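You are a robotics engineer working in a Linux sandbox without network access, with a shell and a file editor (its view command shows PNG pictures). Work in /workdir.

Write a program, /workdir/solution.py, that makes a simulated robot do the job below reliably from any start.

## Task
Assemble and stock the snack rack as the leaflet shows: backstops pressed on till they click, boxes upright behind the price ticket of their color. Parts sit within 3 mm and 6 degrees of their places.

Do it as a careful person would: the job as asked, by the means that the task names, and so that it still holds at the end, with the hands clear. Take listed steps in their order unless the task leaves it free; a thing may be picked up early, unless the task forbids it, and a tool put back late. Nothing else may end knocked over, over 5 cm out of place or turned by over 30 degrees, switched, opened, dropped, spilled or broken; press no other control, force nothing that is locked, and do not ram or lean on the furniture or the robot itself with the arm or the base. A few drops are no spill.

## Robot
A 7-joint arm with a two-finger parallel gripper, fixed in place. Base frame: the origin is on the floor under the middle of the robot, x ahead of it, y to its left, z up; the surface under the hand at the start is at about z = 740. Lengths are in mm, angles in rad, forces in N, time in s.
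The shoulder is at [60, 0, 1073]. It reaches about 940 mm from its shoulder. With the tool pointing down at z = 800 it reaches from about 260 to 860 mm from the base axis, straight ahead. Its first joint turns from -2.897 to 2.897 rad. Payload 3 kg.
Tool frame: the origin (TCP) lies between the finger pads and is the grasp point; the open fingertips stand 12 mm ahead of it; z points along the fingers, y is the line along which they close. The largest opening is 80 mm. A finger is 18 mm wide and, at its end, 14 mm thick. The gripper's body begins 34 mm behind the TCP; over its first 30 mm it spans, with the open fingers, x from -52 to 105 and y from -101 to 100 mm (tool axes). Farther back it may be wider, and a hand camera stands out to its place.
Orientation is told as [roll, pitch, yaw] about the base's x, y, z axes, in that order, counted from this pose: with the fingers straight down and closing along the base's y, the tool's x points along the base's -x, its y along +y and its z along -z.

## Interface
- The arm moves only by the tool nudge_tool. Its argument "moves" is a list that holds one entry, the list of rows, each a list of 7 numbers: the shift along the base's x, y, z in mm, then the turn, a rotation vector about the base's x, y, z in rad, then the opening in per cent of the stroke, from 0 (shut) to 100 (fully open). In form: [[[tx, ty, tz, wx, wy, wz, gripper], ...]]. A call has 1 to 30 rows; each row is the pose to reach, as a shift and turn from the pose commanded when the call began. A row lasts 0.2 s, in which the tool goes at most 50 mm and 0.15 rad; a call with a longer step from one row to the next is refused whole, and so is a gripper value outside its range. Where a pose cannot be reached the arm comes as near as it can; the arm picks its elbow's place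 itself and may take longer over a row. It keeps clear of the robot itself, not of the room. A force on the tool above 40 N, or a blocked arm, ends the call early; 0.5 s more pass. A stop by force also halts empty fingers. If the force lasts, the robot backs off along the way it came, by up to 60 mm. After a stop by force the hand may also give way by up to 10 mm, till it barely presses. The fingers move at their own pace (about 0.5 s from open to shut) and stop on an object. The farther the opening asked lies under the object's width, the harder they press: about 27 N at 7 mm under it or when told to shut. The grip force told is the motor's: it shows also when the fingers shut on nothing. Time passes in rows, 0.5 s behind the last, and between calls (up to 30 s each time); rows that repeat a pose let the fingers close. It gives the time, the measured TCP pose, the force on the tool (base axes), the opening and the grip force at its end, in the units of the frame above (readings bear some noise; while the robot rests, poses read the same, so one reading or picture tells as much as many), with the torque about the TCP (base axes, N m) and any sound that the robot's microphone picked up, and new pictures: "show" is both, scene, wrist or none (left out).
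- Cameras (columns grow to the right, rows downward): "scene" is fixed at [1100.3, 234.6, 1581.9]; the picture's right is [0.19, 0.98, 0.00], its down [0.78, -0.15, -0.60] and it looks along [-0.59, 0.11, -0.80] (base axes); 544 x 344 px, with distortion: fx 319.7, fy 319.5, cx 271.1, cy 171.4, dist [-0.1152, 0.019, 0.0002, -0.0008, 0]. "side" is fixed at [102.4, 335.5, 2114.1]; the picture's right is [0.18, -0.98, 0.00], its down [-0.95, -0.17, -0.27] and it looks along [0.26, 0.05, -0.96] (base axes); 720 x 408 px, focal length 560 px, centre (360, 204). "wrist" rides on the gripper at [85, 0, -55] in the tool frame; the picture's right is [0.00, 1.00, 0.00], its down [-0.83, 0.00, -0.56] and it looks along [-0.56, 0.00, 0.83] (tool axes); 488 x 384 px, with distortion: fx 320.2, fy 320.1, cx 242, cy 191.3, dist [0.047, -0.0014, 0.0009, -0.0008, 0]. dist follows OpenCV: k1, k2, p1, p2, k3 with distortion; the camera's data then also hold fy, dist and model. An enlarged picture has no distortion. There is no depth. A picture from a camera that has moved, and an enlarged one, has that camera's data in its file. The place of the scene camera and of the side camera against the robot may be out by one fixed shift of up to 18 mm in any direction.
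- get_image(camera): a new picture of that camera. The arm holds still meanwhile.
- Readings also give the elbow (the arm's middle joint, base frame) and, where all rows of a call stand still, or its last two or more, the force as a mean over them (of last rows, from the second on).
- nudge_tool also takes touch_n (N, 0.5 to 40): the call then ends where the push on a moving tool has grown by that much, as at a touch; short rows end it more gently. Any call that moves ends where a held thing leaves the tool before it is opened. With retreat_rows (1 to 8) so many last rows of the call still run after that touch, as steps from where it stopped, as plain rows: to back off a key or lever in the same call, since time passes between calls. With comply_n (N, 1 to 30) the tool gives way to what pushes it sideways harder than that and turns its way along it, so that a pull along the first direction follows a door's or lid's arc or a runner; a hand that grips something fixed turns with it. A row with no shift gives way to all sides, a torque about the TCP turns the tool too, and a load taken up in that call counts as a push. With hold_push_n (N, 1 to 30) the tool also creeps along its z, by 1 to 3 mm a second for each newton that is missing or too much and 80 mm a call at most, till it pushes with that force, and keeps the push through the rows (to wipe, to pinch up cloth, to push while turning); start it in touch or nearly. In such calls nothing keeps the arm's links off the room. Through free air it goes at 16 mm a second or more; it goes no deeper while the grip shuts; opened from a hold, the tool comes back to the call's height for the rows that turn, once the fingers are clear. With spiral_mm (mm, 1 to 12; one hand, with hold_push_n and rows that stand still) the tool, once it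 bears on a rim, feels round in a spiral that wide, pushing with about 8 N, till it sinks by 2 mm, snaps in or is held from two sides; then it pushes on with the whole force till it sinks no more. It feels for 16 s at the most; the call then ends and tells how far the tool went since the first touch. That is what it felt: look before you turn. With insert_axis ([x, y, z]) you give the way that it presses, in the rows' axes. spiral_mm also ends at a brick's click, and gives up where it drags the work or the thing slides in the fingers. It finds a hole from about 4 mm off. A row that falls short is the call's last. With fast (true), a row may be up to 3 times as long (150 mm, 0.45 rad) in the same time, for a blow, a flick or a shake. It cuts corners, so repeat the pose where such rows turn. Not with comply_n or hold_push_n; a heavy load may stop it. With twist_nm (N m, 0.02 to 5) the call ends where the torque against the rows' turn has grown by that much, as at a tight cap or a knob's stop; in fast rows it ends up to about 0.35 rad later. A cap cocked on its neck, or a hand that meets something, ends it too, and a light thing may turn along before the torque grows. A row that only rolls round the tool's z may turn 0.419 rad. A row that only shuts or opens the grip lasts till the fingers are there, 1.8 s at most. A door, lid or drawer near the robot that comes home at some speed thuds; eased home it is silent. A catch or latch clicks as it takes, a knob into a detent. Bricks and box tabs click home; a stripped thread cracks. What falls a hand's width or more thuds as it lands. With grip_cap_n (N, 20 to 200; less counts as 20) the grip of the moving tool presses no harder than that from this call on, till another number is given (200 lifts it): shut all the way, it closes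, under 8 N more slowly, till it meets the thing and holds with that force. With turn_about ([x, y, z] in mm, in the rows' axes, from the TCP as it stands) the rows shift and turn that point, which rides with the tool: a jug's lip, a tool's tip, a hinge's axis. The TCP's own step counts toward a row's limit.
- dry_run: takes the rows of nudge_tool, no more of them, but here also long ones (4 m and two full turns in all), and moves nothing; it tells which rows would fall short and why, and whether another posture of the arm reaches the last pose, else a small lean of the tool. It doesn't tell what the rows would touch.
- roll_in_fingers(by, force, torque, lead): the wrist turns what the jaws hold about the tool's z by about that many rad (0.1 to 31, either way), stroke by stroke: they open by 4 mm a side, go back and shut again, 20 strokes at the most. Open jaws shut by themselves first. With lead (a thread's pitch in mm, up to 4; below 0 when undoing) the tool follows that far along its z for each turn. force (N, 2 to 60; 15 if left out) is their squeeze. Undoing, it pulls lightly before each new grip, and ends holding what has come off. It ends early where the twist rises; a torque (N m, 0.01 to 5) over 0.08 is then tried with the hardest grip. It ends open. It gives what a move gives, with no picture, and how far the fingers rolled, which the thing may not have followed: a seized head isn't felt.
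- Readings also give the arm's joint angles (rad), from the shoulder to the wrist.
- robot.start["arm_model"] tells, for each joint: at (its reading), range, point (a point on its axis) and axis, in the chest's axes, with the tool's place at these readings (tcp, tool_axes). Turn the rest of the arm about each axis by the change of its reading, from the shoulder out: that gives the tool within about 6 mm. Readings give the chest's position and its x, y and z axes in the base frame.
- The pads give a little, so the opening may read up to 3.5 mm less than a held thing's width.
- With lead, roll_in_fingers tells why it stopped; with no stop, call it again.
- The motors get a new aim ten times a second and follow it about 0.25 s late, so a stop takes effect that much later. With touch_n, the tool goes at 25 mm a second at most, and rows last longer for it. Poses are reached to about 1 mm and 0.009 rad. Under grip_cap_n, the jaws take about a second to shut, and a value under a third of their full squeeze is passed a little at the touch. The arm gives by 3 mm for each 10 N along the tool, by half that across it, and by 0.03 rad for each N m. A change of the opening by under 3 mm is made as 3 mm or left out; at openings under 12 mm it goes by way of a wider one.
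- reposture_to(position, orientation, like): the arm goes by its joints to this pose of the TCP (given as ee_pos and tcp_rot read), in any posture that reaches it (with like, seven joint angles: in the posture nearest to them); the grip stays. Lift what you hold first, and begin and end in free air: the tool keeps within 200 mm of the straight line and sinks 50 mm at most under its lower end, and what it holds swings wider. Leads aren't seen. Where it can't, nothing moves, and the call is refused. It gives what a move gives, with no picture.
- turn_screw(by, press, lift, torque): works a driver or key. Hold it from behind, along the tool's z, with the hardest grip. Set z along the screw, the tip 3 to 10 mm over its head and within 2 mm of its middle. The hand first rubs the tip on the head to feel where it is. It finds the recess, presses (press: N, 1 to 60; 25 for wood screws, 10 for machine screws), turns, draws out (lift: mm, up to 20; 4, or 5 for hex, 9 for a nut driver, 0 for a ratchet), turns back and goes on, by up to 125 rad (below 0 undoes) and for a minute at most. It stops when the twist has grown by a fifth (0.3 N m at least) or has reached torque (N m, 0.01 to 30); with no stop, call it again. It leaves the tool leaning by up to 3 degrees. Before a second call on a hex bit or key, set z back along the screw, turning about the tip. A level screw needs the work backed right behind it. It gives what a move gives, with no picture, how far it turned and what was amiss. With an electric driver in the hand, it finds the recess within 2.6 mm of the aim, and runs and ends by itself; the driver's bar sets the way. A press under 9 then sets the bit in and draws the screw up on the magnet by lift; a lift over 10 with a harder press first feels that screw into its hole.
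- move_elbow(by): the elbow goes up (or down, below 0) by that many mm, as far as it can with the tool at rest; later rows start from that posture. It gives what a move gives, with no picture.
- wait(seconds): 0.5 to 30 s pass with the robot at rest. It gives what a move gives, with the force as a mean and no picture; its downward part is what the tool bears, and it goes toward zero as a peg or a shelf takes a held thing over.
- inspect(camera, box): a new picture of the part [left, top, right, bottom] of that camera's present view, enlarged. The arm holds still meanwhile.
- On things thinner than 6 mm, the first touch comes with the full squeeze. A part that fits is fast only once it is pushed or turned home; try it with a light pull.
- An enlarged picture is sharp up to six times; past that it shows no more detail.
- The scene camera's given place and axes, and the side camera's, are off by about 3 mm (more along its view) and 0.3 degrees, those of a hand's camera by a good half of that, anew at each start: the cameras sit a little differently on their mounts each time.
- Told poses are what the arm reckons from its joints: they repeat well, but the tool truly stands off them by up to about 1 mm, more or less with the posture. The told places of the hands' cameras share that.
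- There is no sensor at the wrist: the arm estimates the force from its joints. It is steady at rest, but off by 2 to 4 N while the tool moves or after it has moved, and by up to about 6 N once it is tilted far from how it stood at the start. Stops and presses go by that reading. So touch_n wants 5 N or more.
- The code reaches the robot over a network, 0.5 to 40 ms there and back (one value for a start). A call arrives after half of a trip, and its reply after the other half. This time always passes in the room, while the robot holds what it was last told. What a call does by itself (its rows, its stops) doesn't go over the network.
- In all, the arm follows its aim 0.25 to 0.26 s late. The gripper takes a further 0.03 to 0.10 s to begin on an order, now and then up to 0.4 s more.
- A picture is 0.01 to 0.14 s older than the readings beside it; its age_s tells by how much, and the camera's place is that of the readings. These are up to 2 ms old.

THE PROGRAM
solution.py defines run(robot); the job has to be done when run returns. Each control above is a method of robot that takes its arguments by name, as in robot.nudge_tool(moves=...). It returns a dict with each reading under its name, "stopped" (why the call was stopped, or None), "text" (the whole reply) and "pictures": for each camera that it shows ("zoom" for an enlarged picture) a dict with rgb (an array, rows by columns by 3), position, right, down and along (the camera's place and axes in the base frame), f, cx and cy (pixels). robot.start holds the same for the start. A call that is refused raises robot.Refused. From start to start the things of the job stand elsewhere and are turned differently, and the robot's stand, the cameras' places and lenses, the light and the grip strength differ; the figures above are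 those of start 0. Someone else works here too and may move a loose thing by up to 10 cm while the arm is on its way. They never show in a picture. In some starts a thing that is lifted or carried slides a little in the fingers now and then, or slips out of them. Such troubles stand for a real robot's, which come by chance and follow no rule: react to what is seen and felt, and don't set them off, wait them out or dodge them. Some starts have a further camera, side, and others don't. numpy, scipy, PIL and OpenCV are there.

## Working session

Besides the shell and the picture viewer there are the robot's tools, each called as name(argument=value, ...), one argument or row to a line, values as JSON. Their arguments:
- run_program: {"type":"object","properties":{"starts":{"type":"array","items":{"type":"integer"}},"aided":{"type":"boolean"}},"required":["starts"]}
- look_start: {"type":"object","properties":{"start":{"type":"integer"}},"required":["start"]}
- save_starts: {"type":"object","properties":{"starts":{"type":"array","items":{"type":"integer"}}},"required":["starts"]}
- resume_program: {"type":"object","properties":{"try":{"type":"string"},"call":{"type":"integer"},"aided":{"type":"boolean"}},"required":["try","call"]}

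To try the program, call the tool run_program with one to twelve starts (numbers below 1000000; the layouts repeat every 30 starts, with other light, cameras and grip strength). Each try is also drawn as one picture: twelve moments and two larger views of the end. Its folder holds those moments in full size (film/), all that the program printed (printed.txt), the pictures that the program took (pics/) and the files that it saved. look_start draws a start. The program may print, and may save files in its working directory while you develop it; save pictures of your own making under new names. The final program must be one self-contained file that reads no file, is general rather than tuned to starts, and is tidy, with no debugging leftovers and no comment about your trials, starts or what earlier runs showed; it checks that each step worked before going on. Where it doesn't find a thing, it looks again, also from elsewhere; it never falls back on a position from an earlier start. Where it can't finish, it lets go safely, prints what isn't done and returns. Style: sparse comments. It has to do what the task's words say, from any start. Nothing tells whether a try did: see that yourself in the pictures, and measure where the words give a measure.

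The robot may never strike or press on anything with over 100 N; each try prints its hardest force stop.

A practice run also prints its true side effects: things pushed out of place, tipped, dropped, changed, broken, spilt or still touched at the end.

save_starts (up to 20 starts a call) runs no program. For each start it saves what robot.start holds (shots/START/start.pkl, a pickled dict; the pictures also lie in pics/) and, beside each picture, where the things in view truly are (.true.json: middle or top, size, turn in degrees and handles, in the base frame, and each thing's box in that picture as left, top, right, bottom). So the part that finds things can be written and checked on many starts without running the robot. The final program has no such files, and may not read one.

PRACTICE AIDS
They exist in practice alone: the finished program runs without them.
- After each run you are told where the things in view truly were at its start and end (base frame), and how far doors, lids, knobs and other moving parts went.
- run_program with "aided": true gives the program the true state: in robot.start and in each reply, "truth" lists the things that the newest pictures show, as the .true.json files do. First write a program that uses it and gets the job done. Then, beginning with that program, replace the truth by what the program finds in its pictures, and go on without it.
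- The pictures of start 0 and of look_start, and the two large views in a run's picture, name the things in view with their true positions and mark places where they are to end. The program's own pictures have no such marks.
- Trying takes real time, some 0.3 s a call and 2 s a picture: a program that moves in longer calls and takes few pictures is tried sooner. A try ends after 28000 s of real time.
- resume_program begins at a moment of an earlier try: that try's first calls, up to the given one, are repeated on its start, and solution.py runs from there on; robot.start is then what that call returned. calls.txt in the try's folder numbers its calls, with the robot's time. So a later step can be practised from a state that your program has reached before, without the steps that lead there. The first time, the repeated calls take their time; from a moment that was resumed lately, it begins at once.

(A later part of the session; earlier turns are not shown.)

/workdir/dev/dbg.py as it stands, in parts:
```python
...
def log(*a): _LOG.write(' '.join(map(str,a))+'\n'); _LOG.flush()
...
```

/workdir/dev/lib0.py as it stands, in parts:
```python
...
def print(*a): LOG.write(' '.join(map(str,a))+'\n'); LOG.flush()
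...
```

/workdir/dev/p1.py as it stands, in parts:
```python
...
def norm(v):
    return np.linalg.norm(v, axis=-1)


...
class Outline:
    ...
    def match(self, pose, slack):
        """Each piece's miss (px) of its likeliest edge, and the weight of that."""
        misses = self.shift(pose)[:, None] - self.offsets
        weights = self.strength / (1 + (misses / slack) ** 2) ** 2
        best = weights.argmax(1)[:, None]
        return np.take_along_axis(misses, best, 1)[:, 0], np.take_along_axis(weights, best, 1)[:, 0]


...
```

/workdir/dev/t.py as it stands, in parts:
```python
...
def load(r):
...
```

```bash
cd /workdir && head -c 29000 dev/p4.py
```

```text
# ---------------------------------------------------------------- the job

TABLE = 740
CLEARANCE = 128
# The lowest places of the fingertips, the hand and its camera.
UNDERSIDE = np.array([(0, 0, 14), (105, 0, -34), (-52, 0, -34)], float)
# Openings: to go round a part, to hold it, to let it go.
JAWS = {"divider": (26, 0, 16), "fence": (26, 0, 16), "backstop": (50, 0, 38), "box": (69, 55, 61),
        "ticket": (64, 47, 57)}
# A plate that is taken by its faces is edge-on to the camera, so it is looked at from beside.
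GLANCE = {"divider": (60, 15, 80), "fence": (-55, -60, 75)}


def grips(kind):
    """Poses of the tool on a part, the best first; the later ones reach farther."""
    if kind is DIVIDER:
        return [Pose(kind.top + (0, y, -16), hand(np.pi / 2)) for y in (0, -15)]
    if kind is FENCE:
        return [Pose(kind.top + (x, 0, -12), hand(0)) for x in (0, -20)]
    if kind is BACKSTOP:
        return [Pose(kind.top - 7 * Z, hand(np.pi / 2, pitch)) for pitch in np.arange(0, .41, .1)]
    if kind.name == "box":
        return [Pose(kind.top - (0, 13 * pitch, 5 - 7 * pitch), hand(np.pi / 2, pitch))
                for pitch in np.arange(0, .76, .05)]
    return [Pose(kind.top - 5.5 * Z, hand(np.pi / 2, .38))]


def headings(pose, swing, model):
    step = min(.12, 9 / model.size[:2].max())
    return [pose @ Pose(R=rot(angle * Z)) for angle in np.arange(-swing, swing + step / 2, step)]


class Job:
    def __init__(self, robot):
        self.robot, self.arm, self.mount = robot, Arm(robot), MOUNT
        self.rack = self.layout = self.holder = self.held = self.source = None
        self.loose = {kind: [] for kind, _ in STEPS}
        self.done = []
        self.cargo = UNDERSIDE
        self.tray_shift = np.zeros(3)

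    # ------------------------------------------------------------ looking

    def look(self):
        view = View(self.robot.get_image(camera="wrist")["pictures"]["wrist"], self.arm.tool, self.arm.opening)
        view.camera = view.tool @ self.mount
        return view

    def look_at(self, target, yaw, distance, pitch=0.0):
        self.travel(self.arm.viewpoint(target, yaw, distance, pitch))
        return self.look()

    def seat(self, step):
        return self.rack @ Pose((*step[1], FLOOR))

    def in_the_way(self, view, but=None):
        return fingers(view) + [(step[0].shape, self.seat(step)) for step in self.done if step != but]

    def find_rack(self):
        """Looks round from high up, beginning where the scene camera sees the most colour."""
        arm = self.arm
        scene = View(self.robot.get_image(camera="scene")["pictures"]["scene"])
        coloured = np.argwhere(scene.tint("red") + scene.tint("blue") > .9)[:, ::-1] * 1.
        points = scene.on_level(coloured, TABLE + 80) if len(coloured) else np.zeros((0, 3))
        points = points[norm(points - arm.shoulder) < 1000]
        first = arm.bearing(np.median(points, 0)) - .3 if len(points) else arm.bearing(arm.tool.p)
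        for turn in (0, -.4, .4, -.9, .9, -1.4, 1.4):
            bearing, now = first + turn, arm.bearing(arm.tool.p)
            arc = [Pose(arm.shoulder + rot(b * Z) @ (420, 0, 120), hand(b))
                   for b in np.linspace(now, bearing, 2 + int(abs(bearing - now) / .4))]
            arm.go(self.above(arm.aim), *arc[1:], rest=1)
            view = self.look()
            facing = Pose(view.on_level(view.centre, TABLE)[0], rot((bearing - np.pi / 2) * Z))
            for score, pose in find(view, Base, headings(facing, 1, Base), 450, fingers(view)):
                log('rack?', score, pose.p)  # DBG
                if score > (.2 if self.done else .33):
                    self.rack = Pose(pose.p, rot(pose.yaw * Z))
                    self.layout = self.layout or self.rack
                    return view
        raise Trouble("the rack's base was not found")

    def calibrate(self):
        """Finds how the camera truly sits, from the finger pads and from the rack seen from several sides."""
        views = [self.find_rack()]
        for turn, distance, pitch in ((0, 280, -.4), (1.1, 260, 0), (0, 235, 0), (-1.1, 260, 0)):
            views.append(self.look_at(self.rack(10 * Z), self.rack.yaw + np.pi / 2 + turn, distance, pitch))

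        def pads(x):
            for view in views:
                view.camera = view.tool @ MOUNT.nudged(x[:6])
            return [(view, *pad, []) for view in views for pad in fingers(view, PADS)]

        def pads_and_rack(x):
            return pads(x) + [(view, Base.shape, self.rack.nudged(x[6:]), fingers(view)) for view in views[1:]]

        spread = [2.5] * 3 + [.005] * 3
        x, _ = adjust(pads, spread, 20)
        x, agreements = adjust(pads_and_rack, spread + [5, 5, 3, 1e-6, 1e-6, .03], 12, np.append(x, np.zeros(6)))
        log('calib', x[:3], x[3:6] * 1000, x[6:9], np.array(agreements[-5:]))  # DBG
        if min(agreements[-4:]) < .45:
            raise Trouble("the views of the rack disagree")
        self.mount, self.rack = MOUNT.nudged(x[:6]), self.rack.nudged(x[6:])
        chk('rack', 'base', self.rack); final(self)  # DBG

    def track_rack(self, view, others=()):
        """Refits the rack; tells whether it still stands about where it did."""
        others = self.in_the_way(view) + list(others)
        pose, agreement = refine(view, Base.shape, self.rack, (1.5, 1.5, .5, 1e-3, 1e-3, .01), others, 6)
        chk('track %.2f' % agreement, 'base', pose)  # DBG
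        if agreement > .3:
            self.rack = Pose(pose.p, rot(pose.yaw * Z))
        return agreement > .3

    def regain_rack(self):
        self.find_rack()
        view = self.look_at(self.rack((0, -40, 10)), self.rack.yaw + np.pi / 2, 380, -.2)
        self.rack, _ = refine(view, Base.shape, self.rack, (5, 5, .5, 1e-6, 1e-6, .03), self.in_the_way(view), 8)

    def wanted(self, kind):
        return sum(step[0] is kind and step not in self.done for step in STEPS)

    def survey(self, kind):
        """Looks for the parts that are not yet in the rack, first on the tray where this kind comes."""
        side = 1 if kind.plate else -1
        self.loose[kind] = []
        stations = ((315, -20 if kind.plate else 0, 0), (315, 20, .6), (300, -110, -.4), (315, 110, 0),
                    (0, -80, 0), (-315, 0, 0))
        for x, y, turn in stations:
            middle = self.layout @ Pose((side * x, y, TRAY_FLOOR))
            view = self.look_at(middle(25 * Z), self.arm.bearing(middle.p) + side * turn, 420, -.3)
            for other in self.loose:
                if other.plate == kind.plate and len(self.loose[other]) < self.wanted(other):
                    self.gather(view, other, middle)
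            if len(self.loose[kind]) >= self.wanted(kind):
                return
        if not self.loose[kind]:
            raise Trouble("it was not found")

    def gather(self, view, kind, middle):
        known = self.loose[kind]
        seats = [self.seat(step) for step in self.done]
        for score, pose in find(view, kind, headings(middle, .8, kind), 280, fingers(view), 3):
            x, y, _ = self.rack.inv()(pose.p)
            if abs(x) < 123 and abs(y) < 85:
                top = view.on_level(view.project(pose(kind.top)), self.rack.p[2] + FLOOR + kind.height)[0]
                pose = pose.shifted(top - pose(kind.top))
                if kind.plate and all(norm(pose.p - self.seat(step).p) > 15 for step in STEPS if step[0] is kind):
                    continue
            x, y, _ = self.layout.inv()(pose.p)
            on_leaflet = y > 260 or (abs(x) < 160 and y > 90)
            new = all(norm(pose.p - other.p) > 25 for other in known + seats)
            solid = kind is not FENCE or view.share(kind.colour, pose(kind.face), fingers(view)) > .58
            if score > .33 and new and solid and not on_leaflet and len(known) < self.wanted(kind):
                known.append(pose)
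                chk('seen %.2f' % score, kind, pose)  # DBG

    def sight(self, view, kind, pose, others):
        """The pose of a part that should stand about at the given one, or None."""
        tint, found = view.tint(kind.colour), []
        length, across = pose.R @ kind.length, pose.R @ kind.across
        reach = 12 + round(.12 * kind.size @ kind.length)
        guesses = spot(view, tint, kind.patch, kind.marks, headings(pose, .12, kind), reach, 2)
        guesses.append(scan(view, kind.standing, pose, np.outer(np.arange(-7, 7.1, .5), across), others, .2))
        for guess in guesses + [pose.shifted(d * across) for d in range(-12, 13, 4) if kind is FENCE]:
            guess, _ = refine(view, kind.standing, guess, (3, 3, .8, .01, .01, .04), others, 8)
            guess = guess.shifted(length * ((pose.p - guess.p) @ length))
            guess = scan(view, kind.standing, guess, np.outer(np.arange(-reach, reach + 1), length), others, .05)
            spread = np.array([2, 2, .8, .01, .01, .03]) + np.append(0 * Z, kind.plate * .03 * kind.length)
            guess, agreement = refine(view, kind.standing, guess, spread, others, 6, kind.top)
            outlined = max(contrast(view, tint, kind.patch, guess.R, guess.p)[0], 0)
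            coloured = min(1, view.share(kind.colour, guess(kind.face), others) / (.7 if kind is FENCE else .25))
            found.append((agreement * (.7 + .5 * outlined) * coloured, guess))
        score, pose = max(found, key=lambda f: f[0] - .06 * norm(f[1].p - pose.p) / reach)
        chk('sight %.2f' % score, kind, pose)  # DBG
        upright = rot(pose.yaw * Z)
        return Pose(pose(kind.top) - upright @ kind.top, upright) if score > .42 else None

    def in_hand(self, view, kind, held):
        """Where a held part sits in the tool's frame. Of a plate seen edge-on, only a long slide shows."""
        pose = view.tool @ held
        pivot, others = held.inv().p, fingers(view)
        closing = abs(held.R[1]) > .7
        free, least = (.05, 7) if kind.name in GLANCE else (1, 0)
        spread = np.append(np.where(closing, .6, free * np.array([.3, .3, 1])),
                           np.where(closing, free * .02, (.006, .006, .02)))
        guesses = pose, scan(view, kind.shape, pose, np.outer(np.arange(least, 24), -Z), others, .3)
        found = [refine(view, kind.shape, guess, spread, others, 8, pivot) for guess in guesses]
        best, agreement = max(found, key=lambda f: f[1] - .008 * norm(f[0].p - pose.p))
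        chk('held %.2f slid %.1f' % (agreement, pose.p[2] - best.p[2]), kind, best)  # DBG
        return view.tool.inv() @ best if agreement > .3 else held

    # ------------------------------------------------------------ moving

    def above(self, pose):
        """The pose, raised till the hand and what it holds clear everything that stands on the table."""
        return pose.shifted(Z * max(0, TABLE + CLEARANCE - pose(self.cargo)[:, 2].min()))

    def travel(self, pose, **options):
        up, over = self.above(self.arm.aim), self.above(pose)
        self.arm.go(up, up, over, over, pose, rest=1, **options)

    def holds(self, kind):
        return self.arm.opening > JAWS[kind.name][1] + 1.2 and self.arm.squeeze > 2

    def check_hold(self, kind):
        if not self.holds(kind):
            raise Trouble("it is not in the fingers")

    def drag_tray(self, shift):
        """Shifts the parts tray by an empty divider holder, lifted a little so as not to catch on the table's edge."""
        arm, grip = self.arm, Pose(16.5 * Z, hand(np.pi / 2))
        self.travel((self.holder @ grip).shifted(70 * Z), grip=34)
        view = self.look()
        self.holder, agreement = max(
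            (refine(view, HOLDER, self.holder @ Pose(x * X), (2, 3, .5, .003, .003, .02), fingers(view), 8)
             for x in (-6, -3, 0, 3, 6)), key=lambda f: f[1])
        log('holder', agreement, self.holder.p, shift)  # DBG
        if agreement < .4:
            raise Trouble("the tray's holder was not found")
        grasp = Pose(self.holder.p, rot(self.holder.yaw * Z)) @ grip
        arm.go(grasp.shifted(20 * Z))
        if arm.feel(grasp) > 3:
            raise Trouble("the fingers do not get round the tray's holder")
        arm.go(grip=6, rest=1)
        stopped = arm.move(grasp.shifted(4 * Z), grasp.shifted(shift + 4 * Z), grasp.shifted(shift), step=8)
        shift = (arm.tool.p - grasp.p) * LEVEL if stopped else shift
        arm.move(grip=24, rest=1)
        arm.move(arm.aim.shifted(50 * Z))
        self.tray_shift, self.holder = self.tray_shift + shift, self.holder.shifted(shift)
        for kind in self.loose:
            if kind.plate:
                self.loose[kind] = [pose.shifted(shift) for pose in self.loose[kind]]

    def choose_grip(self, kind, pose, seat):
        for grip in grips(kind):
            if max(self.arm.stretch(pose @ grip), self.arm.stretch(seat @ grip)) < ARM_SPAN:
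                return grip
        return None

    def approach(self, step):
        """Brings the open hand over the nearest part for this step. Gives its pose and the grip."""
        kind, arm = step[0], self.arm
        for _ in range(5):
            if len(self.loose[kind]) < self.wanted(kind):
                self.survey(kind)
            known = self.loose[kind]
            order = known[0].R[:, 1 if kind.name == "box" else 0]
            known.sort(key=lambda pose: pose.p @ order - 1000 * (norm(pose.p - self.seat(step).p) < 25))
            pose = known[0]
            grip = self.choose_grip(kind, pose, self.seat(step))
            if grip is None:
                way = -self.rack.R[:, 1]
                enough = [d for d in range(0, 160, 4) if self.choose_grip(kind, pose.shifted(d * way), self.seat(step))]
                if not (kind.plate and self.holder and enough):
                    raise Trouble("it is out of reach")
                self.drag_tray((enough[0] + 10) * way)
                continue
            glance = pose @ Pose(GLANCE.get(kind.name, 45 * Z)) @ grip
            in_rack = norm(pose.p - self.seat(step).p) < 25
            self.travel(glance, grip=JAWS[kind.name][2] + 2 if in_rack else JAWS[kind.name][0])
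            view = self.look()
            seen = self.sight(view, kind, pose, self.in_the_way(view))
            if seen is None:
                self.loose = {k: [] if k.plate == kind.plate else poses for k, poses in self.loose.items()}
                continue
            known[0] = seen
            if norm(seen.p - pose.p) < 10 and abs(wrap(seen.yaw - pose.yaw)) < .15:
                return seen, grip
        raise Trouble("it could not be made out")

    def pick(self, step):
        kind, arm = step[0], self.arm
        pose, grip = self.approach(step)
        grasp = pose @ grip
        arm.settle(grasp.shifted((kind.height - grip.p[2] + 22) * Z), within=1, turn=.012)
        if arm.feel(grasp) > 4:
            raise Trouble("the fingers met something beside it")
        arm.go(grip=JAWS[kind.name][1], rest=1)
        self.check_hold(kind)
        if kind is DIVIDER and norm(pose.p - self.rack.p) > 150:
            self.holder = pose
        # The pads centre the part and square it up.
        off = arm.tool.inv() @ grasp
        self.held = first = Pose(off.p * (1, 0, 1), rot(rotvec(off.R) * Y)) @ grip.inv()
        self.source, self.cargo = pose, np.vstack([UNDERSIDE, first(kind.shape.corners - 5 * Z)])
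        arm.go(grasp.shifted(45 * Z), step=12)
        self.check_hold(kind)
        self.held = self.in_hand(self.look(), kind, first)
        if norm(self.held(kind.top) - first(kind.top)) > 7:
            raise Trouble("it slid in the fingers")

    def line_up(self, kind):
        """Looks at the held part and the rack together; tells whether the rack is where it was."""
        self.check_hold(kind)
        view = self.look()
        self.held = self.in_hand(view, kind, self.held)
        return self.track_rack(view, [(kind.shape, view.tool @ self.held)])

    def lower(self, kind, seat):
        """Sets the held part down; gives how far over the seat it stops."""
        arm, target = self.arm, seat @ self.held.inv()
        arm.settle(target.shifted(18 * Z), turn=min(.008, .8 / kind.size.max()))
        return arm.ease_in(target) if kind.plate else arm.feel(target, beyond=4)

    def place(self, step):
        kind, arm = step[0], self.arm
        for _ in range(3):
            self.travel(self.above(self.seat(step) @ self.held.inv()))
            if self.line_up(kind):
                break
            self.regain_rack()
        else:
            raise Trouble("the rack could not be made out")
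        self.loose[kind][0] = self.seat(step)
        for across, along in ((0, 0), (0, 0), (1.5, 0), (-1.5, 0), (0, 2.5), (0, -2.5), (0, 5), (0, -5)):
            arm.go((self.seat(step) @ self.held.inv()).shifted(30 * Z), step=25, rest=1)
            self.line_up(kind)
            short = self.lower(kind, self.seat(step) @ Pose(across * kind.across + along * kind.length))
            chk('short %.1f' % short, kind, self.seat(step))  # DBG
            if short < (8.5 if kind.plate else 4.5):
                break
        else:
            raise Trouble("it does not go into its place")
        if kind is BACKSTOP:
            self.press()
        self.let_go(kind)
        self.bed_down(kind, self.seat(step))

    def stands_proud(self, kind, seat, along=0):
        """Feels with shut fingers how far a plate's top edge lies above where it should."""
        touch = seat @ Pose(kind.top + along * kind.length * kind.size + FINGERTIP * Z, grips(kind)[0].R)
        self.arm.go(touch.shifted(18 * Z), step=25)
        self.arm.go(grip=0)
        self.arm.move(touch.shifted(-3 * Z), step=1.5, touch_n=7)
        log('   proud', along, round(self.arm.tool.p[2] - touch.p[2], 1))  # DBG
        proud = self.arm.tool.p[2] - touch.p[2]
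        self.arm.go(touch.shifted(18 * Z))
        return proud

    def bed_down(self, kind, seat):
        """A long plate with one end on its slot's rim is slid towards its lower end till it drops in."""
        arm = self.arm
        for _ in range(3):
            if kind.name not in GLANCE or self.stands_proud(kind, seat) < 3.5:
                return
            downhill = np.sign(self.stands_proud(kind, seat, -.3) - self.stands_proud(kind, seat, .3))
            grasp = (seat @ grips(kind)[0]).shifted(5 * Z)
            arm.go(grasp.shifted(40 * Z), grip=JAWS[kind.name][2], rest=1)
            arm.feel(grasp)
            arm.go(grip=0, rest=1)
            arm.move(arm.aim.shifted(seat.R @ kind.length * 40 * downhill + Z), step=1, touch_n=8)
            self.let_go(kind)
        raise Trouble("it does not sink into its slot")

    def press(self):
        """Presses the held backstop down, giving way to the sides, till it clicks and stays so when let go."""
        arm = self.arm
        arm.sounds.clear()
        for _ in range(4):
            arm.move(grip=JAWS["backstop"][1], rest=1)
            unloaded = arm.force * LEVEL
            for _ in range(12):
                push = arm.force - unloaded
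                if arm.clicked or push[2] > 35:
                    break
                if arm.move(arm.aim.shifted(np.append(push[:2] / 7, -3 if push[2] < 27 else -1.5)), step=1.5, rest=1):
                    break
            arm.move(arm.tool.shifted(-2.5 * Z), step=3)
            arm.move(grip=JAWS["backstop"][2], rest=1)
            if arm.clicked:
                return
            arm.go(arm.aim.shifted(3 * Z))
        raise Trouble("it does not click")

    def let_go(self, kind):
        self.arm.move(grip=max(self.arm.grip, JAWS[kind.name][2]), rest=1)
        self.cargo = UNDERSIDE
        self.arm.move(self.arm.aim.shifted(44 * Z), step=12)

    def put_back(self, kind):
        """Frees the hand: what it still holds goes back where it was taken from."""
        if not self.holds(kind):
            return self.let_go(kind)
        target = self.source @ self.held.inv()
        if norm((target.p - self.arm.tool.p)[:2]) > 10:
            self.travel(self.above(target))
        self.lower(kind, self.source)
        self.loose[kind][:1] = [self.source]
        self.let_go(kind)
        self.bed_down(kind, self.source)

    def judge(self, view, step):
        """Where the part of a step is seen, if at all, and whether that is its place."""
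        kind, seat = step[0], self.seat(step)
        pose = self.sight(view, kind, seat, self.in_the_way(view, step) + [(Base.shape, self.rack)])
        if pose is None:
            return None, False
        miss = seat.inv() @ pose
        log('   miss', miss.p, round(miss.yaw, 3))  # DBG
        # A plate is held true by the slot that it was felt to sink into, though its top may lean.
        return pose, norm(miss.p[:2]) < (10 if kind.plate else 2.7) and abs(miss.yaw) < .085

    def confirm(self, step):
        kind = step[0]
        self.arm.go(self.seat(step) @ Pose(GLANCE.get(kind.name, 50 * Z)) @ self.held.inv(), rest=1)
        view = self.look()
        self.track_rack(view, [(kind.shape, self.seat(step))])
        if not self.judge(view, step)[1]:
            raise Trouble("it is not seen in its place")
        if kind is BACKSTOP and not self.arm.clicked:
            raise Trouble("it came loose again")
        self.loose[kind].pop(0)
        self.done.append(step)

    def do(self, step):
        try:
            log('STEP', step[0].name, step[0].colour, step[1])  # DBG
            self.pick(step)
            self.place(step)
            self.confirm(step)
        except Trouble:
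            log('TROUBLE', __import__('sys').exc_info()[1])  # DBG
            persist(self.put_back, step[0])
            raise

    def straighten_boxes(self):
        """Looks down each lane and sets anew any box that has been pushed off its place."""
        for kind in BOXES.values():
            lane = [step for step in self.done if step[0] is kind]
            view = self.look_at(self.rack((LANES[kind.colour], -20, 60)), self.rack.yaw + np.pi / 2, 215, -.2)
            self.track_rack(view)
            for step, (pose, good) in [(step, self.judge(view, step)) for step in lane]:
                if not good:
                    self.done.remove(step)
                    self.loose[kind] = [pose or self.seat(step)]
                    persist(self.do, step)

    def return_tray(self):
        if self.tray_shift.any():
            self.drag_tray(-self.tray_shift)
        if norm(self.tray_shift) > 20:
            raise Trouble("the parts tray is not back in its place")

    def withdraw(self):
        """Lets go of whatever is still held, once it bears on something, and raises the hand."""
        arm = self.arm
        if arm.squeeze > 2:
            arm.feel(arm.aim.shifted((TABLE - arm.aim(self.cargo)[:, 2].min()) * Z), beyond=8)
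            arm.move(grip=arm.opening + 8, rest=1)
        self.cargo = UNDERSIDE
        arm.move(self.above(arm.aim).shifted(60 * Z), step=25)


def persist(action, *arguments, tries=5):
    for tries_left in reversed(range(tries)):
        try:
            return action(*arguments)
        except Trouble:
            log('AGAIN', action.__name__, __import__('sys').exc_info()[1])  # DBG
            if not tries_left:
                raise


def run(robot):
    job = Job(robot)

    def attempt(task, action, *arguments):
        try:
            persist(action, *arguments)
            return True
        except (Trouble, robot.Refused) as trouble:
            print(f"could not {task}: {trouble}")
            job.withdraw()
            return False

    if attempt("find the rack", job.calibrate):
        for step in STEPS:
            if not attempt(f"fit the {step[0]}", job.do, step):
                break
            if step[0].name == "box" and not any(map(job.wanted, BOXES.values())):
                attempt("straighten the boxes", job.straighten_boxes)
        attempt("put the parts tray back", job.return_tray)
        job.withdraw()
    missing = [f"{kind} at x = {x}, y = {y}" for kind, (x, y) in STEPS if (kind, (x, y)) not in job.done]
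    print("not done: " + "; ".join(missing) if missing else "The rack is assembled and stocked.")
```

```bash
cd /workdir && cat dev/dbg.py dev/gr.py dev/t.py dev/ed.py dev/tt.py dev/lg.sh; ls runs | tail -30; ls runs/015_start16 | head; nproc
```

```text
import pickle as _pk, time as _time, traceback as _tb
_LOG=open('log.txt','w'); _PICS=[]; _TR=[]; _TRUTH=[None]
np.set_printoptions(suppress=True,precision=2,linewidth=200)
def log(*a): _LOG.write(' '.join(map(str,a))+'\n'); _LOG.flush()
class _Spy:
    def __init__(s,r): s.r=r; s.start=r.start; s.Refused=r.Refused; s.last=r.start; s.n=0; _TRUTH[0]=r.start.get('truth')
    def __getattr__(s,name):
        def f(**k):
            o=getattr(s.r,name)(**k); s.n+=1; _TRUTH[0]=o.get('truth')
            if 'ee_pos' in o: s.last=o
            if name=='nudge_tool':
                ex=[l[:70] for l in o['text'].split('\n') if l.startswith(('heard','out of','stopped'))]
                m=k['moves'][0]
                log('      #%d t=%.0f'%(s.n,o['clock']),len(m),np.array(m[-1][:3]).round(1),'g%.1f'%(m[-1][6]*.8),{a:b for a,b in k.items() if a!='moves'} or '',o['ee_pos'],'F',o['wrist_force'],'w',o['width'],o['finger_force'],ex or '')
                _TR.append(dict(n=s.n,p=o['ee_pos'],rot=o['tcp_rot'],truth=o.get('truth'),w=o['width'],q=o['joint angles']))
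            for c,p in (o.get('pictures') or {}).items():
                l=s.last; _PICS.append(dict(n=s.n,cam=c,pic=p,p=np.array(l['ee_pos']),R=Rotation.from_euler('xyz',l['tcp_rot']).as_matrix()@hand(0),w=l['width'],truth=o.get('truth')))
                log('      #%d pic %d'%(s.n,len(_PICS)),c)
            return o
        return f
_NM={'red':'raisins','green':'mints','blue':'almonds'}
def _true(k,p):
    n=k if isinstance(k,str) else _NM[k.colour] if k.name=='box' else k.colour+' price' if k.name=='ticket' else k.name
    c=[t for t in _TRUTH[0] or [] if n in t['name']]
    return n,min(c,key=lambda t:norm(t['centre']-p)) if c else None
def chk(tag,k,pose):
    p=pose((40 if isinstance(k,str) else k.height/2)*Z);n,t=_true(k,p)
    if t: log('  ',tag,n,'err',((p-t['centre'])@pose.R).round(1),'yaw %.1f'%np.degrees(wrap(pose.yaw-np.radians(t['yaw']))),'tilt %.1f/%d'%(np.degrees(np.arccos(min(1,pose.R[2,2]))),t['tilt']))
    else: log('  ',tag,n,p.round(1),'yaw %.1f'%np.degrees(pose.yaw),'tilt %.1f'%np.degrees(np.arccos(min(1,pose.R[2,2]))))
def final(job): _pk.dump((job.mount.p,job.mount.R,job.rack.p,job.rack.R),open('cal.pkl','wb'))
_run=run
def run(robot):
    t=_time.time(); c=_time.process_time()
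    try: _run(_Spy(robot))
    finally:
        log('real',round(_time.time()-t),'cpu',round(_time.process_time()-c))
        _pk.dump(_PICS,open('log.pkl','wb')); _pk.dump(_TR,open('tr.pkl','wb'))
# grade aided runs by their last truth
import sys,pickle,re,numpy as np
G={'lane divider':[(-40,17.7,781),(40,17.7,781)],'front fence':[(0,-45.5,778)],'backstop':[(x,57,784) for x in(-80,0,80)]}
for n,c,x in(('raisins','red',-80),('mints','green',0),('almonds','blue',80)):
    G['box of '+n]=[(x,23,802),(x,-19.2,802)];G[c+' price ticket']=[(x,-73.5,770)]
def grade(T):
    b=[t for t in T if 'base' in t['name']][0];a=np.radians(b['yaw']);R=np.array([[np.cos(a),-np.sin(a)],[np.sin(a),np.cos(a)]]);bad=[];E=[]
    for n,gs in G.items():
        for g in gs:
            c=[(np.r_[np.subtract(t['centre'],b['centre'])[:2]@R,t['centre'][2]]-g,t) for t in T if t['name']==n]
            if not c: bad.append(n+' unseen');continue
            e,t=min(c,key=lambda c:np.linalg.norm(c[0]));dy=(t['yaw']-b['yaw']+180)%360-180
            if 'box' in n:E.append(e[:2])
            if np.linalg.norm(e)>2.9 or abs(e[2])>.6 or abs(dy)>4 or t.get('tilt',0)>4: bad.append('%s %s %s yaw%d tilt%d'%(n,g[:2],e.round(1),dy,t.get('tilt',0)))
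    return bad,np.array(E)
if __name__=='__main__':
  A=[]
  for d in sys.argv[1:]:
    tr=pickle.load(open(d+'/tr.pkl','rb'));T={}
    for e in tr:
        for n in {t['name'] for t in e['truth']}:
            c=[t for t in e['truth'] if t['name']==n]
            if len(c)==len(G.get(n,[0])):T[n]=c
    bad,E=grade(sum(T.values(),[]));L=open(d+'/log.txt').read().split('\n');st='';tb=[];n=0
    for l in L:
        if l.startswith('STEP'):st=l[5:]
        m=re.match(r'\s+#(\d+)',l);n=m[1] if m else n
        if l.startswith('AGAIN'):tb.append('#%s %s: %s'%(n,st,l[6:70]))
    sh=[float(l.split()[1]) for l in L if l.startswith('   short')]
    print(d[5:],'OK' if not bad else bad[:4],'boxmax %.1f'%np.linalg.norm(E,axis=1).max(),'shorts',[s for s in sh if s>3.4],L[-2])
    for t in tb[:8]:print('     ',t)
    if len(E)==6 and abs(E).max()<8:A.append(E)
  if A: print('box mean',np.mean(A,0).round(1).tolist(),'sd',np.std(A,0).mean(0).round(1))
import os,glob,pickle,time,sys
for f in ('p1','p2','p2b','p3'):
    if os.path.exists(f'dev/{f}.py'): exec(open(f'dev/{f}.py').read())
from PIL import Image
np.set_printoptions(suppress=True,precision=2,linewidth=190)
def draw(view,bodies,sc=2,others=()):
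    im=cv2.resize(view.rgb,None,fx=sc,fy=sc,interpolation=cv2.INTER_CUBIC); im=(255*(im/255.)**.7).astype('u1')
    for i,(sh,po) in enumerate(bodies):
        o=Outline(view,sh,po,[b for j,b in enumerate(bodies) if j!=i]+list(others)).search(3); m,w=o.match(po,2)
        for p,a,ww in zip(o.pixels,o.along,w):
            cv2.line(im,tuple(np.int32(((p-a*.6+.5)*sc-.5)*16)),tuple(np.int32(((p+a*.6+.5)*sc-.5)*16)),(0,255,0) if ww>.4 else (255,0,255),1,cv2.LINE_AA,4)
    return im[::-1,::-1] if view.tool is not None else im
def views(run,mount=None):
    L=pickle.load(open(run+'/log.pkl','rb'));V=[]
    for l in L:
        v=View(l['pic'],Pose(l['p'],l['R']),l['w']);v.camera=v.tool@(mount or MOUNT);v.truth=l['truth'];v.tag=l.get('tag');V.append(v)
    return V
def tpose(t,foot=False): return Pose([*t['centre'][:2],t['foot_top_z'][0] if foot else t['centre'][2]],rot(np.radians(t['yaw'])*Z))
def named(T,n): return [t for t in T if n in t['name']]
def grid(ims,c,f='m.png'):
    ims=list(ims)+[ims[0]*0]*(-len(ims)%c);Image.fromarray(np.vstack([np.hstack(ims[i:i+c]) for i in range(0,len(ims),c)])).save(f)
def calib(V,B,pads=True):
    def s0(x):
        for v in V: v.camera=v.tool@MOUNT.nudged(x[:6])
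        return [(v,*f,[]) for v in V for f in fingers(v,PADS)]
    sp=[2.5]*3+[.005]*3
    x,q0=adjust(s0,sp,20)
    def s1(x): return (s0(x) if pads else s0(x)[:0])+[(v,RACK,B.nudged(x[6:]),fingers(v)) for v in V]
    x,q=adjust(s1,sp+[3,3,3,1e-6,1e-6,.02],6,np.r_[x,np.zeros(6)]);s1(x)
    return MOUNT.nudged(x[:6]),B.nudged(x[6:]),x,q
KINDS={'lane divider':DIVIDER,'front fence':FENCE,'backstop':BACKSTOP,'box of raisins':BOXES['red'],'box of mints':BOXES['green'],'box of almonds':BOXES['blue'],**{c+' price ticket':TICKETS[c] for c in LANES}}
RACK=Base.shape
def load(r):
    c=pickle.load(open(r+'/cal.pkl','rb'));V=views(r,Pose(*c[:2]));n=0;st=''
    for v in V: v.tags=[]
    for l in open(r+'/log.txt'):
        if l.startswith('STEP'): st=l[5:].strip()
        elif ' pic ' in l: n=int(l.split()[2])-1;V[n].step=st
        elif '#' not in l: V[n].tags.append(l.strip())
    for v in V: v.tag=' | '.join(v.tags)
    return V,Pose(*c[2:])
def kindof(v):
    a=v.step.split(); return [k for k in KINDS.values() if [k.name,k.colour]==a[:2]][0]
def nearest(v,k):
    n=[n for n in KINDS if KINDS[n] is k][0];return min([tpose(t,1) for t in named(v.truth,n)],key=lambda t:norm(t(k.top)-v.tool.p))
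exec(open('dev/p4.py').read());OUT=[]
def log(*a): pass
def chk(tag,k,p): OUT.append(tag)
def job(B,done=()):
    j=Job.__new__(Job);j.rack=B;j.done=list(done);return j
class Ed:
    def __init__(s,f): s.f='/workdir/dev/'+f; s.s=open(s.f).read()
    def rep(s,a,b):
        assert s.s.count(a)==1,(s.s.count(a),a)
        s.s=s.s.replace(a,b); open(s.f,'w').write(s.s)
    def between(s,a,b,new):
        i=s.s.index(a); j=s.s.index(b,i+1) if b else len(s.s)
        s.s=s.s[:i]+new+s.s[j:]; open(s.f,'w').write(s.s)
import sys,pickle,numpy as np
r,a,b,nm=sys.argv[1:5];tr=[e for e in pickle.load(open('runs/'+r+'/tr.pkl','rb')) if int(a)<=e['n']<=int(b)]
for e in tr:
    t=min([t for t in e['truth'] if nm in t['name']],key=lambda t:np.linalg.norm(np.subtract(t['centre'],e['p'])))
    print(e['n'],e['p'],e['rot'],e['w'],t['centre'],t['yaw'],t['tilt'])
#!/bin/bash
# lg.sh run from to
awk -v a="#$2" -v b="#$3" '$1==a{p=1} $1==b{exit} p' runs/$1/log.txt | sed -e 's/: the force on the tool changed.*//' -e 's/; the comm.*//' -e 's/  */ /g' -e "s/{'touch_n': \([0-9]*\)}/T\1/" -e 's/t=[0-9]* //' -e 's/, / /g'| cut -c1-150
010_start2
010_start4
010_start8
010_start9
011_start2
011_start4
011_start8
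011_start9
012_start3
012_start4
013_start12
013_start14
013_start19
013_start2
013_start4
013_start9
014_start14
014_start3
015_start16
015_start17
015_start20
015_start21
015_start24
015_start26
015_start27
015_start28
015_start29
015_start35
015_start44
015_start49
cal.pkl
calls.txt
film
film.png
log.pkl
log.txt
pics
printed.txt
solution.py
tr.pkl
2
```

View /workdir/start0/pics/000_side.png

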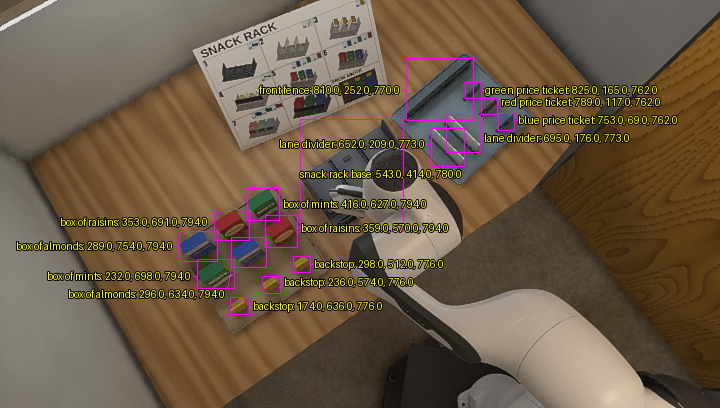

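```bash
cd /workdir && cat > dev/drops.py <<'E'
import sys,pickle,re,numpy as np,glob
for d in sys.argv[1:]:
    try: tr=pickle.load(open(d+'/tr.pkl','rb'))
    except Exception: continue
    by={e['n']:i for i,e in enumerate(tr) if 'n' in e}; st=''
    for l in open(d+'/log.txt'):
        if l.startswith('STEP'): st=l.split()[1:3]
        if 'left the tool' in l:
            n=int(re.match(r'\s+#(\d+)',l)[1]); i=by[n]; e=tr[i]
            nm={'box':{'red':'raisins','green':'mints','blue':'almonds'}.get(st[1]),'ticket':st[1]+' price'}.get(st[0],st[0])
            if not e['truth']: continue
            c=[t for t in e['truth'] if nm in t['name']]
            if not c: print(d,n,st,'unseen');continue
            t=min(c,key=lambda t:np.linalg.norm(np.subtract(t['centre'],e['p'])[:2]))
            print(d[5:],n,st,'tcp z',tr[i-1]['p'][2],'->',e['p'][2],'dxy',np.linalg.norm(np.subtract(e['p'],tr[i-1]['p'])[:2]).round(),'part z',t['centre'][2],'tilt',t['tilt'],'off',np.linalg.norm(np.subtract(t['centre'],e['p'])[:2]).round())
E
python3 dev/drops.py runs/009* runs/01*
```

```text
009_start18 23 ['divider', 'white'] tcp z 916.1 -> 842.9 dxy 0.0 part z 781.0 tilt 1 off 1.0Traceback (most recent call last):
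  File "/workdir/dev/drops.py", line 9, in <module>
    n=int(re.match(r'\s+#(\d+)',l)[1]); i=by[n]; e=tr[i]
          ~~~~~~~~~~~~~~~~~~~~~~~~^^^
TypeError: 'NoneType' object is not subscriptable
```

```bash
cd /workdir && python3 - <<'E'
import pickle
tr=pickle.load(open('runs/015_start16/tr.pkl','rb'))
for t in tr[0]['truth']: print(t)
E
ls runs/015_start16/film; cat runs/015_start16/printed.txt; tail -3 runs/015_start17/calls.txt
```

```text
{'name': 'snack rack base', 'centre': [600.0, 403.0, 780.0], 'size': [252.0, 170.0, 80.0], 'yaw': -48.0, 'tilt': 0, 'foot_top_z': [740.0, 820.0]}
{'name': 'front fence', 'centre': [872.0, 263.0, 770.0], 'size': [233.0, 4.0, 52.0], 'yaw': -36.0, 'tilt': 0, 'foot_top_z': [744.0, 796.0]}
{'name': 'lane divider', 'centre': [715.0, 216.0, 773.0], 'size': [3.0, 110.0, 58.0], 'yaw': -36.0, 'tilt': 0, 'foot_top_z': [744.0, 802.0]}
{'name': 'lane divider', 'centre': [760.0, 184.0, 773.0], 'size': [3.0, 110.0, 58.0], 'yaw': -36.0, 'tilt': 0, 'foot_top_z': [744.0, 802.0]}
{'name': 'red price ticket', 'centre': [855.0, 128.0, 762.0], 'size': [50.0, 3.0, 36.0], 'yaw': -36.0, 'tilt': 0, 'foot_top_z': [744.0, 780.0]}
{'name': 'green price ticket', 'centre': [890.0, 176.0, 762.0], 'size': [50.0, 3.0, 36.0], 'yaw': -36.0, 'tilt': 0, 'foot_top_z': [744.0, 780.0]}
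{'name': 'blue price ticket', 'centre': [819.0, 79.0, 762.0], 'size': [50.0, 3.0, 36.0], 'yaw': -36.0, 'tilt': 0, 'foot_top_z': [744.0, 780.0]}
{'name': 'box of raisins', 'centre': [443.0, 694.0, 794.0], 'size': [58.0, 28.0, 100.0], 'yaw': -47.0, 'tilt': 0, 'foot_top_z': [744.0, 844.0]}
{'name': 'box of raisins', 'centre': [445.0, 573.0, 794.0], 'size': [58.0, 28.0, 100.0], 'yaw': -47.0, 'tilt': 0, 'foot_top_z': [744.0, 844.0]}
{'name': 'box of mints', 'centre': [504.0, 627.0, 794.0], 'size': [58.0, 28.0, 100.0], 'yaw': -47.0, 'tilt': 0, 'foot_top_z': [744.0, 844.0]}
{'name': 'box of mints', 'centre': [323.0, 706.0, 794.0], 'size': [58.0, 28.0, 100.0], 'yaw': -47.0, 'tilt': 0, 'foot_top_z': [744.0, 844.0]}
{'name': 'box of almonds', 'centre': [382.0, 760.0, 794.0], 'size': [58.0, 28.0, 100.0], 'yaw': -47.0, 'tilt': 0, 'foot_top_z': [744.0, 844.0]}
{'name': 'box of almonds', 'centre': [384.0, 640.0, 794.0], 'size': [58.0, 28.0, 100.0], 'yaw': -47.0, 'tilt': 0, 'foot_top_z': [744.0, 844.0]}
{'name': 'backstop', 'centre': [262.0, 647.0, 776.0], 'size': [34.0, 24.0, 64.0], 'yaw': -47.0, 'tilt': 0, 'foot_top_z': [744.0, 808.0]}
{'name': 'backstop', 'centre': [322.0, 582.0, 776.0], 'size': [34.0, 24.0, 64.0], 'yaw': -47.0, 'tilt': 0, 'foot_top_z': [744.0, 808.0]}
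{'name': 'backstop', 'centre': [381.0, 517.0, 776.0], 'size': [34.0, 24.0, 64.0], 'yaw': -47.0, 'tilt': 0, 'foot_top_z': [744.0, 808.0]}
00_0s.png
01_20s.png
02_48s.png
03_77s.png
04_100s.png
05_127s.png
06_159s.png
07_200s.png
08_257s.png
09_337s.png
10_420s.png
11_508s.png
could not fit the blue box: it could not be made out
not done: blue box at x = 80, y = -19.2; blue ticket at x = 80, y = -73.6; red ticket at x = -80, y = -73.6; green ticket at x = 0, y = -73.6
362 463.9 s nudge_tool
363 464.8 s nudge_tool
364 466.5 s nudge_tool
```

```bash
cd /workdir && sed -i "s/if 'left the tool' in l:/if 'left the tool' in l and l.strip().startswith('#'):/" dev/drops.py && python3 dev/drops.py runs/009* runs/01*; grep -h "TROUBLE" runs/01[35]*/log.txt | sort | uniq -c | sort -rn
```

```text
009_start18 23 ['divider', 'white'] tcp z 916.1 -> 842.9 dxy 0.0 part z 781.0 tilt 1 off 1.0
009_start18 532 ['ticket', 'green'] tcp z 794.2 -> 813.6 dxy 1.0 part z 775.0 tilt 6 off 2.0
010_start2 86 ['backstop', 'yellow'] tcp z 921.4 -> 830.0 dxy 0.0 part z 785.0 tilt 0 off 8.0
010_start8 187 ['box', 'red'] tcp z 832.2 -> 877.1 dxy 0.0 part z 794.0 tilt 0 off 1.0
010_start8 231 ['box', 'green'] tcp z 832.0 -> 877.7 dxy 0.0 part z 794.0 tilt 0 off 1.0
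010_start9 57 ['backstop', 'yellow'] tcp z 791.6 -> 836.5 dxy 1.0 part z 776.0 tilt 0 off 7.0
010_start9 257 ['box', 'blue'] tcp z 834.0 -> 878.4 dxy 0.0 part z 794.0 tilt 0 off 4.0
011_start8 231 ['box', 'red'] tcp z 841.4 -> 885.9 dxy 0.0 part z 794.0 tilt 0 off 3.0
011_start9 23 ['divider', 'white'] tcp z 914.5 -> 823.0 dxy 0.0 part z 781.0 tilt 3 off 2.0
013_start12 191 ['box', 'blue'] tcp z 838.5 -> 881.5 dxy 0.0 part z 794.0 tilt 0 off 0.0
013_start4 316 ['ticket', 'red'] tcp z 819.0 -> 904.1 dxy 453.0 part z 767.0 tilt 90 off 53.0
013_start9 23 ['divider', 'white'] tcp z 915.0 -> 836.8 dxy 0.0 part z 781.0 tilt 1 off 0.0
015_start16 67 ['backstop', 'yellow'] tcp z 929.8 -> 864.8 dxy 1.0 part z 785.0 tilt 0 off 9.0
015_start16 247 ['box', 'red'] tcp z 838.0 -> 881.4 dxy 1.0 part z 794.0 tilt 0 off 2.0
015_start16 274 ['box', 'blue'] tcp z 884.6 -> 969.5 dxy 0.0 part z 758.0 tilt 90 off 90.0
015_start20 348 ['ticket', 'blue'] tcp z 903.8 -> 812.7 dxy 1.0 part z 770.0 tilt 0 off 0.0
015_start21 117 ['backstop', 'yellow'] tcp z 800.0 -> 844.4 dxy 0.0 part z 776.0 tilt 0 off 5.0
015_start27 165 ['box', 'green'] tcp z 837.7 -> 875.3 dxy 0.0 part z 794.0 tilt 0 off 1.0
015_start28 245 ['box', 'green'] tcp z 838.0 -> 881.1 dxy 0.0 part z 794.0 tilt 0 off 1.0
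015_start28 270 ['box', 'red'] tcp z 838.7 -> 881.8 dxy 0.0 part z 794.0 tilt 0 off 0.0
015_start29 142 ['fence', 'black'] tcp z 827.1 -> 913.4 dxy 5.0 part z 756.0 tilt 101 off 35.0
015_start49 63 ['backstop', 'yellow'] tcp z 800.3 -> 840.8 dxy 1.0 part z 776.0 tilt 0 off 8.0
015_start49 126 ['backstop', 'yellow'] tcp z 929.2 -> 839.2 dxy 1.0 part z 785.0 tilt 0 off 8.0
      9 TROUBLE stopped in row 4: the held thing left the tool
      8 TROUBLE it is not seen in its place
      8 TROUBLE it is not in the fingers
      4 TROUBLE it could not be made out
      2 TROUBLE stopped in row 5: the held thing left the tool
      2 TROUBLE stopped in row 3: the held thing left the tool
      1 TROUBLE stopped in row 7: the force on the tool passed its limit at 50 N (the readings are from after the stop)
      1 TROUBLE stopped in row 7: the force on the tool passed its limit at 49 N (the readings are from after the stop)
      1 TROUBLE stopped in row 7: the force on the tool passed its limit at 45 N (the readings are from after the stop)
      1 TROUBLE stopped in row 15: the held thing left the tool
      1 TROUBLE stopped in row 12: the force on the tool passed its limit at 41 N (the readings are from after the stop)
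```

```bash
cd /workdir && bash dev/lg.sh 015_start16 268 277; python3 dev/tt.py 015_start16 269 276 almonds; bash dev/lg.sh 015_start29 136 144;  python3 dev/tt.py 015_start29 137 143 fence; bash dev/lg.sh 013_start4 311 318;python3 dev/tt.py 013_start4 312 317 'red price'
```

```text
 #268 pic 69 wrist
 sight 0.93 almonds err [ 0.2 0.2 -0.9] yaw -0.6 tilt 0.8/0
 #269 1 [ 0.4 0.9 -19.8] g69.0 [378.7 757.2 865.0] F [-0.2 0.3 -0.6] w 69.6 0.0 
 #270 6 [ 0. 0. -25.2] g69.0 T7 [378.8 757.3 839.8] F [0.3 0.0 1.4] w 69.6 0.1 
 #271 2 [0. 0. 0.] g55.0 [378.7 757.3 839.9] F [0.2 0.2 1.4] w 57.4 6.8 
 #272 4 [ 0. 0. 45.] g55.0 [378.9 757.0 884.6] F [-0.1 -0.6 -0.6] w 57.4 6.2 
 #273 pic 70 wrist
 held 0.88 slid 0.2 almonds err [ 0.3 -0. -1.4] yaw 0.5 tilt 1.0/0
 #274 18 [ 258. -429. 85.3] g55.0 [379.2 757.3 969.5] F [-0.6 -0.1 -0.6] w 54.8 0.1 ['stopped in row 3: the held thing left the tool
TROUBLE stopped in row 3: the held thing left the tool
 #275 2 [0. 0. 0.] g61.0 [379.2 757.4 969.7] F [-0.5 0.2 -0.2] w 60.7 0.0 
 #276 4 [ 0. 0. 44.] g61.0 [378.6 756.9 1013.3] F [0.0 -0.6 0.1] w 60.7 0.1 
AGAIN do stopped in row 3: the held thing left the tool
STEP box blue (80 -19.2)
269 [378.7, 757.2, 865.0] [0.005, -0.248, 0.737] 69.6 [382.0, 760.0, 794.0] -47.0 0
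270 [378.8, 757.3, 839.8] [0.004, -0.248, 0.737] 69.6 [382.0, 760.0, 794.0] -47.0 0
271 [378.7, 757.3, 839.9] [0.005, -0.248, 0.737] 57.4 [382.0, 760.0, 794.0] -48.0 0
272 [378.9, 757.0, 884.6] [0.004, -0.248, 0.738] 57.4 [382.0, 760.0, 839.0] -48.0 0
274 [379.2, 757.3, 969.5] [0.0, -0.248, 0.74] 54.8 [350.0, 672.0, 758.0] -12.0 90
275 [379.2, 757.4, 969.7] [0.0, -0.25, 0.74] 60.7 [350.0, 672.0, 758.0] -12.0 90
276 [378.6, 756.9, 1013.3] [0.0, -0.248, 0.74] 60.7 [350.0, 672.0, 758.0] -12.0 90
 #136 pic 35 wrist
 sight 0.77 fence err [ 0.3 -2.1 -1.1] yaw -0.6 tilt 0.4/0
 #137 4 [ 80.9 15.2 -41.5] g26.0 [799.9 228.0 816.1] F [-0.4 -0.3 -0.3] w 26.0 0.0 
 #138 7 [ 0. 0. -34.] g26.0 T7 [800.2 228.1 782.5] F [-0.9 -0.4 0.3] w 26.0 0.1 
 #139 2 [0. 0. 0.] g0.0 [800.1 228.0 782.3] F [-0.9 0.0 0.1] w 4.0 24.1 
 #140 4 [ 0. 0. 45.] g0.0 [799.9 227.8 827.1] F [-0.4 0.3 -2.2] w 4.0 24.1 
 #141 pic 36 wrist
 held 0.81 slid -0.0 fence err [ 0.5 -0.8 -1.3] yaw -0.7 tilt 0.1/0
 #142 14 [-279.1 149. 84.4] g0.0 [795.7 230.7 913.4] F [-1.1 0.6 -0.1] w 0.0 18.6 ['stopped in row 4: the held thing left the tool
TROUBLE stopped in row 4: the held thing left the tool
 #143 2 [0. 0. 0.] g16.0 [795.9 231.0 913.6] F [-0.8 0.1 -0.6] w 15.9 0.1 
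137 [799.9, 228.0, 816.1] [-0.002, -0.002, -0.688] 26.0 [816.0, 217.0, 770.0] -39.0 0
138 [800.2, 228.1, 782.5] [0.002, -0.003, -0.688] 26.0 [816.0, 217.0, 770.0] -39.0 0
139 [800.1, 228.0, 782.3] [0.0, -0.003, -0.688] 4.0 [815.0, 217.0, 770.0] -39.0 0
140 [799.9, 227.8, 827.1] [0.0, -0.002, -0.688] 4.0 [815.0, 216.0, 815.0] -39.0 0
142 [795.7, 230.7, 913.4] [0.004, -0.003, -0.688] 0.0 [829.0, 243.0, 756.0] -40.0 101
143 [795.9, 231.0, 913.6] [0.002, -0.003, -0.688] 15.9 [830.0, 243.0, 755.0] -40.0 103
 #311 1 [ 0.2 -0.7 -17.9] g64.0 [765.8 101.1 801.7] F [0.9 1.4 1.0] w 64.1 0.1 
 #312 6 [ 0. 0. -27.5] g64.0 T7 [765.3 101.2 773.8] F [-0.5 2.1 0.3] w 64.1 0.0 
 #313 2 [0. 0. 0.] g47.0 [765.7 101.0 774.6] F [2.2 2.4 2.8] w 49.9 17.7 
 #314 4 [ 0. 0. 45.] g47.0 [764.8 100.8 819.0] F [0.2 1.4 -0.8] w 49.9 17.6 
 #315 pic 84 wrist
 held 0.73 slid -0.1 red price err [ 0.6 0.9 -0.2] yaw 0.4 tilt 0.8/0
 #316 17 [-349.2 291. 85.5] g47.0 [417.0 391.3 904.1] F [1.0 0.2 1.7] w 47.0 0.1 ['heard: thud' 'stopped in row 15: the held thing left the tool
TROUBLE stopped in row 15: the held thing left the tool
 #317 2 [0. 0. 0.] g57.0 [416.9 391.4 904.3] F [0.7 1.8 1.4] w 57.1 0.1 
312 [765.3, 101.2, 773.8] [-0.007, -0.379, 0.726] 64.1 [765.0, 101.0, 762.0] -49.0 0
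313 [765.7, 101.0, 774.6] [-0.004, -0.373, 0.723] 49.9 [765.0, 101.0, 762.0] -49.0 0
314 [764.8, 100.8, 819.0] [-0.002, -0.372, 0.723] 49.9 [764.0, 101.0, 806.0] -49.0 0
316 [417.0, 391.3, 904.1] [0.0, -0.358, 0.914] 47.0 [463.0, 364.0, 767.0] -38.0 90
317 [416.9, 391.4, 904.3] [0.002, -0.358, 0.914] 57.1 [463.0, 364.0, 767.0] -38.0 90
```

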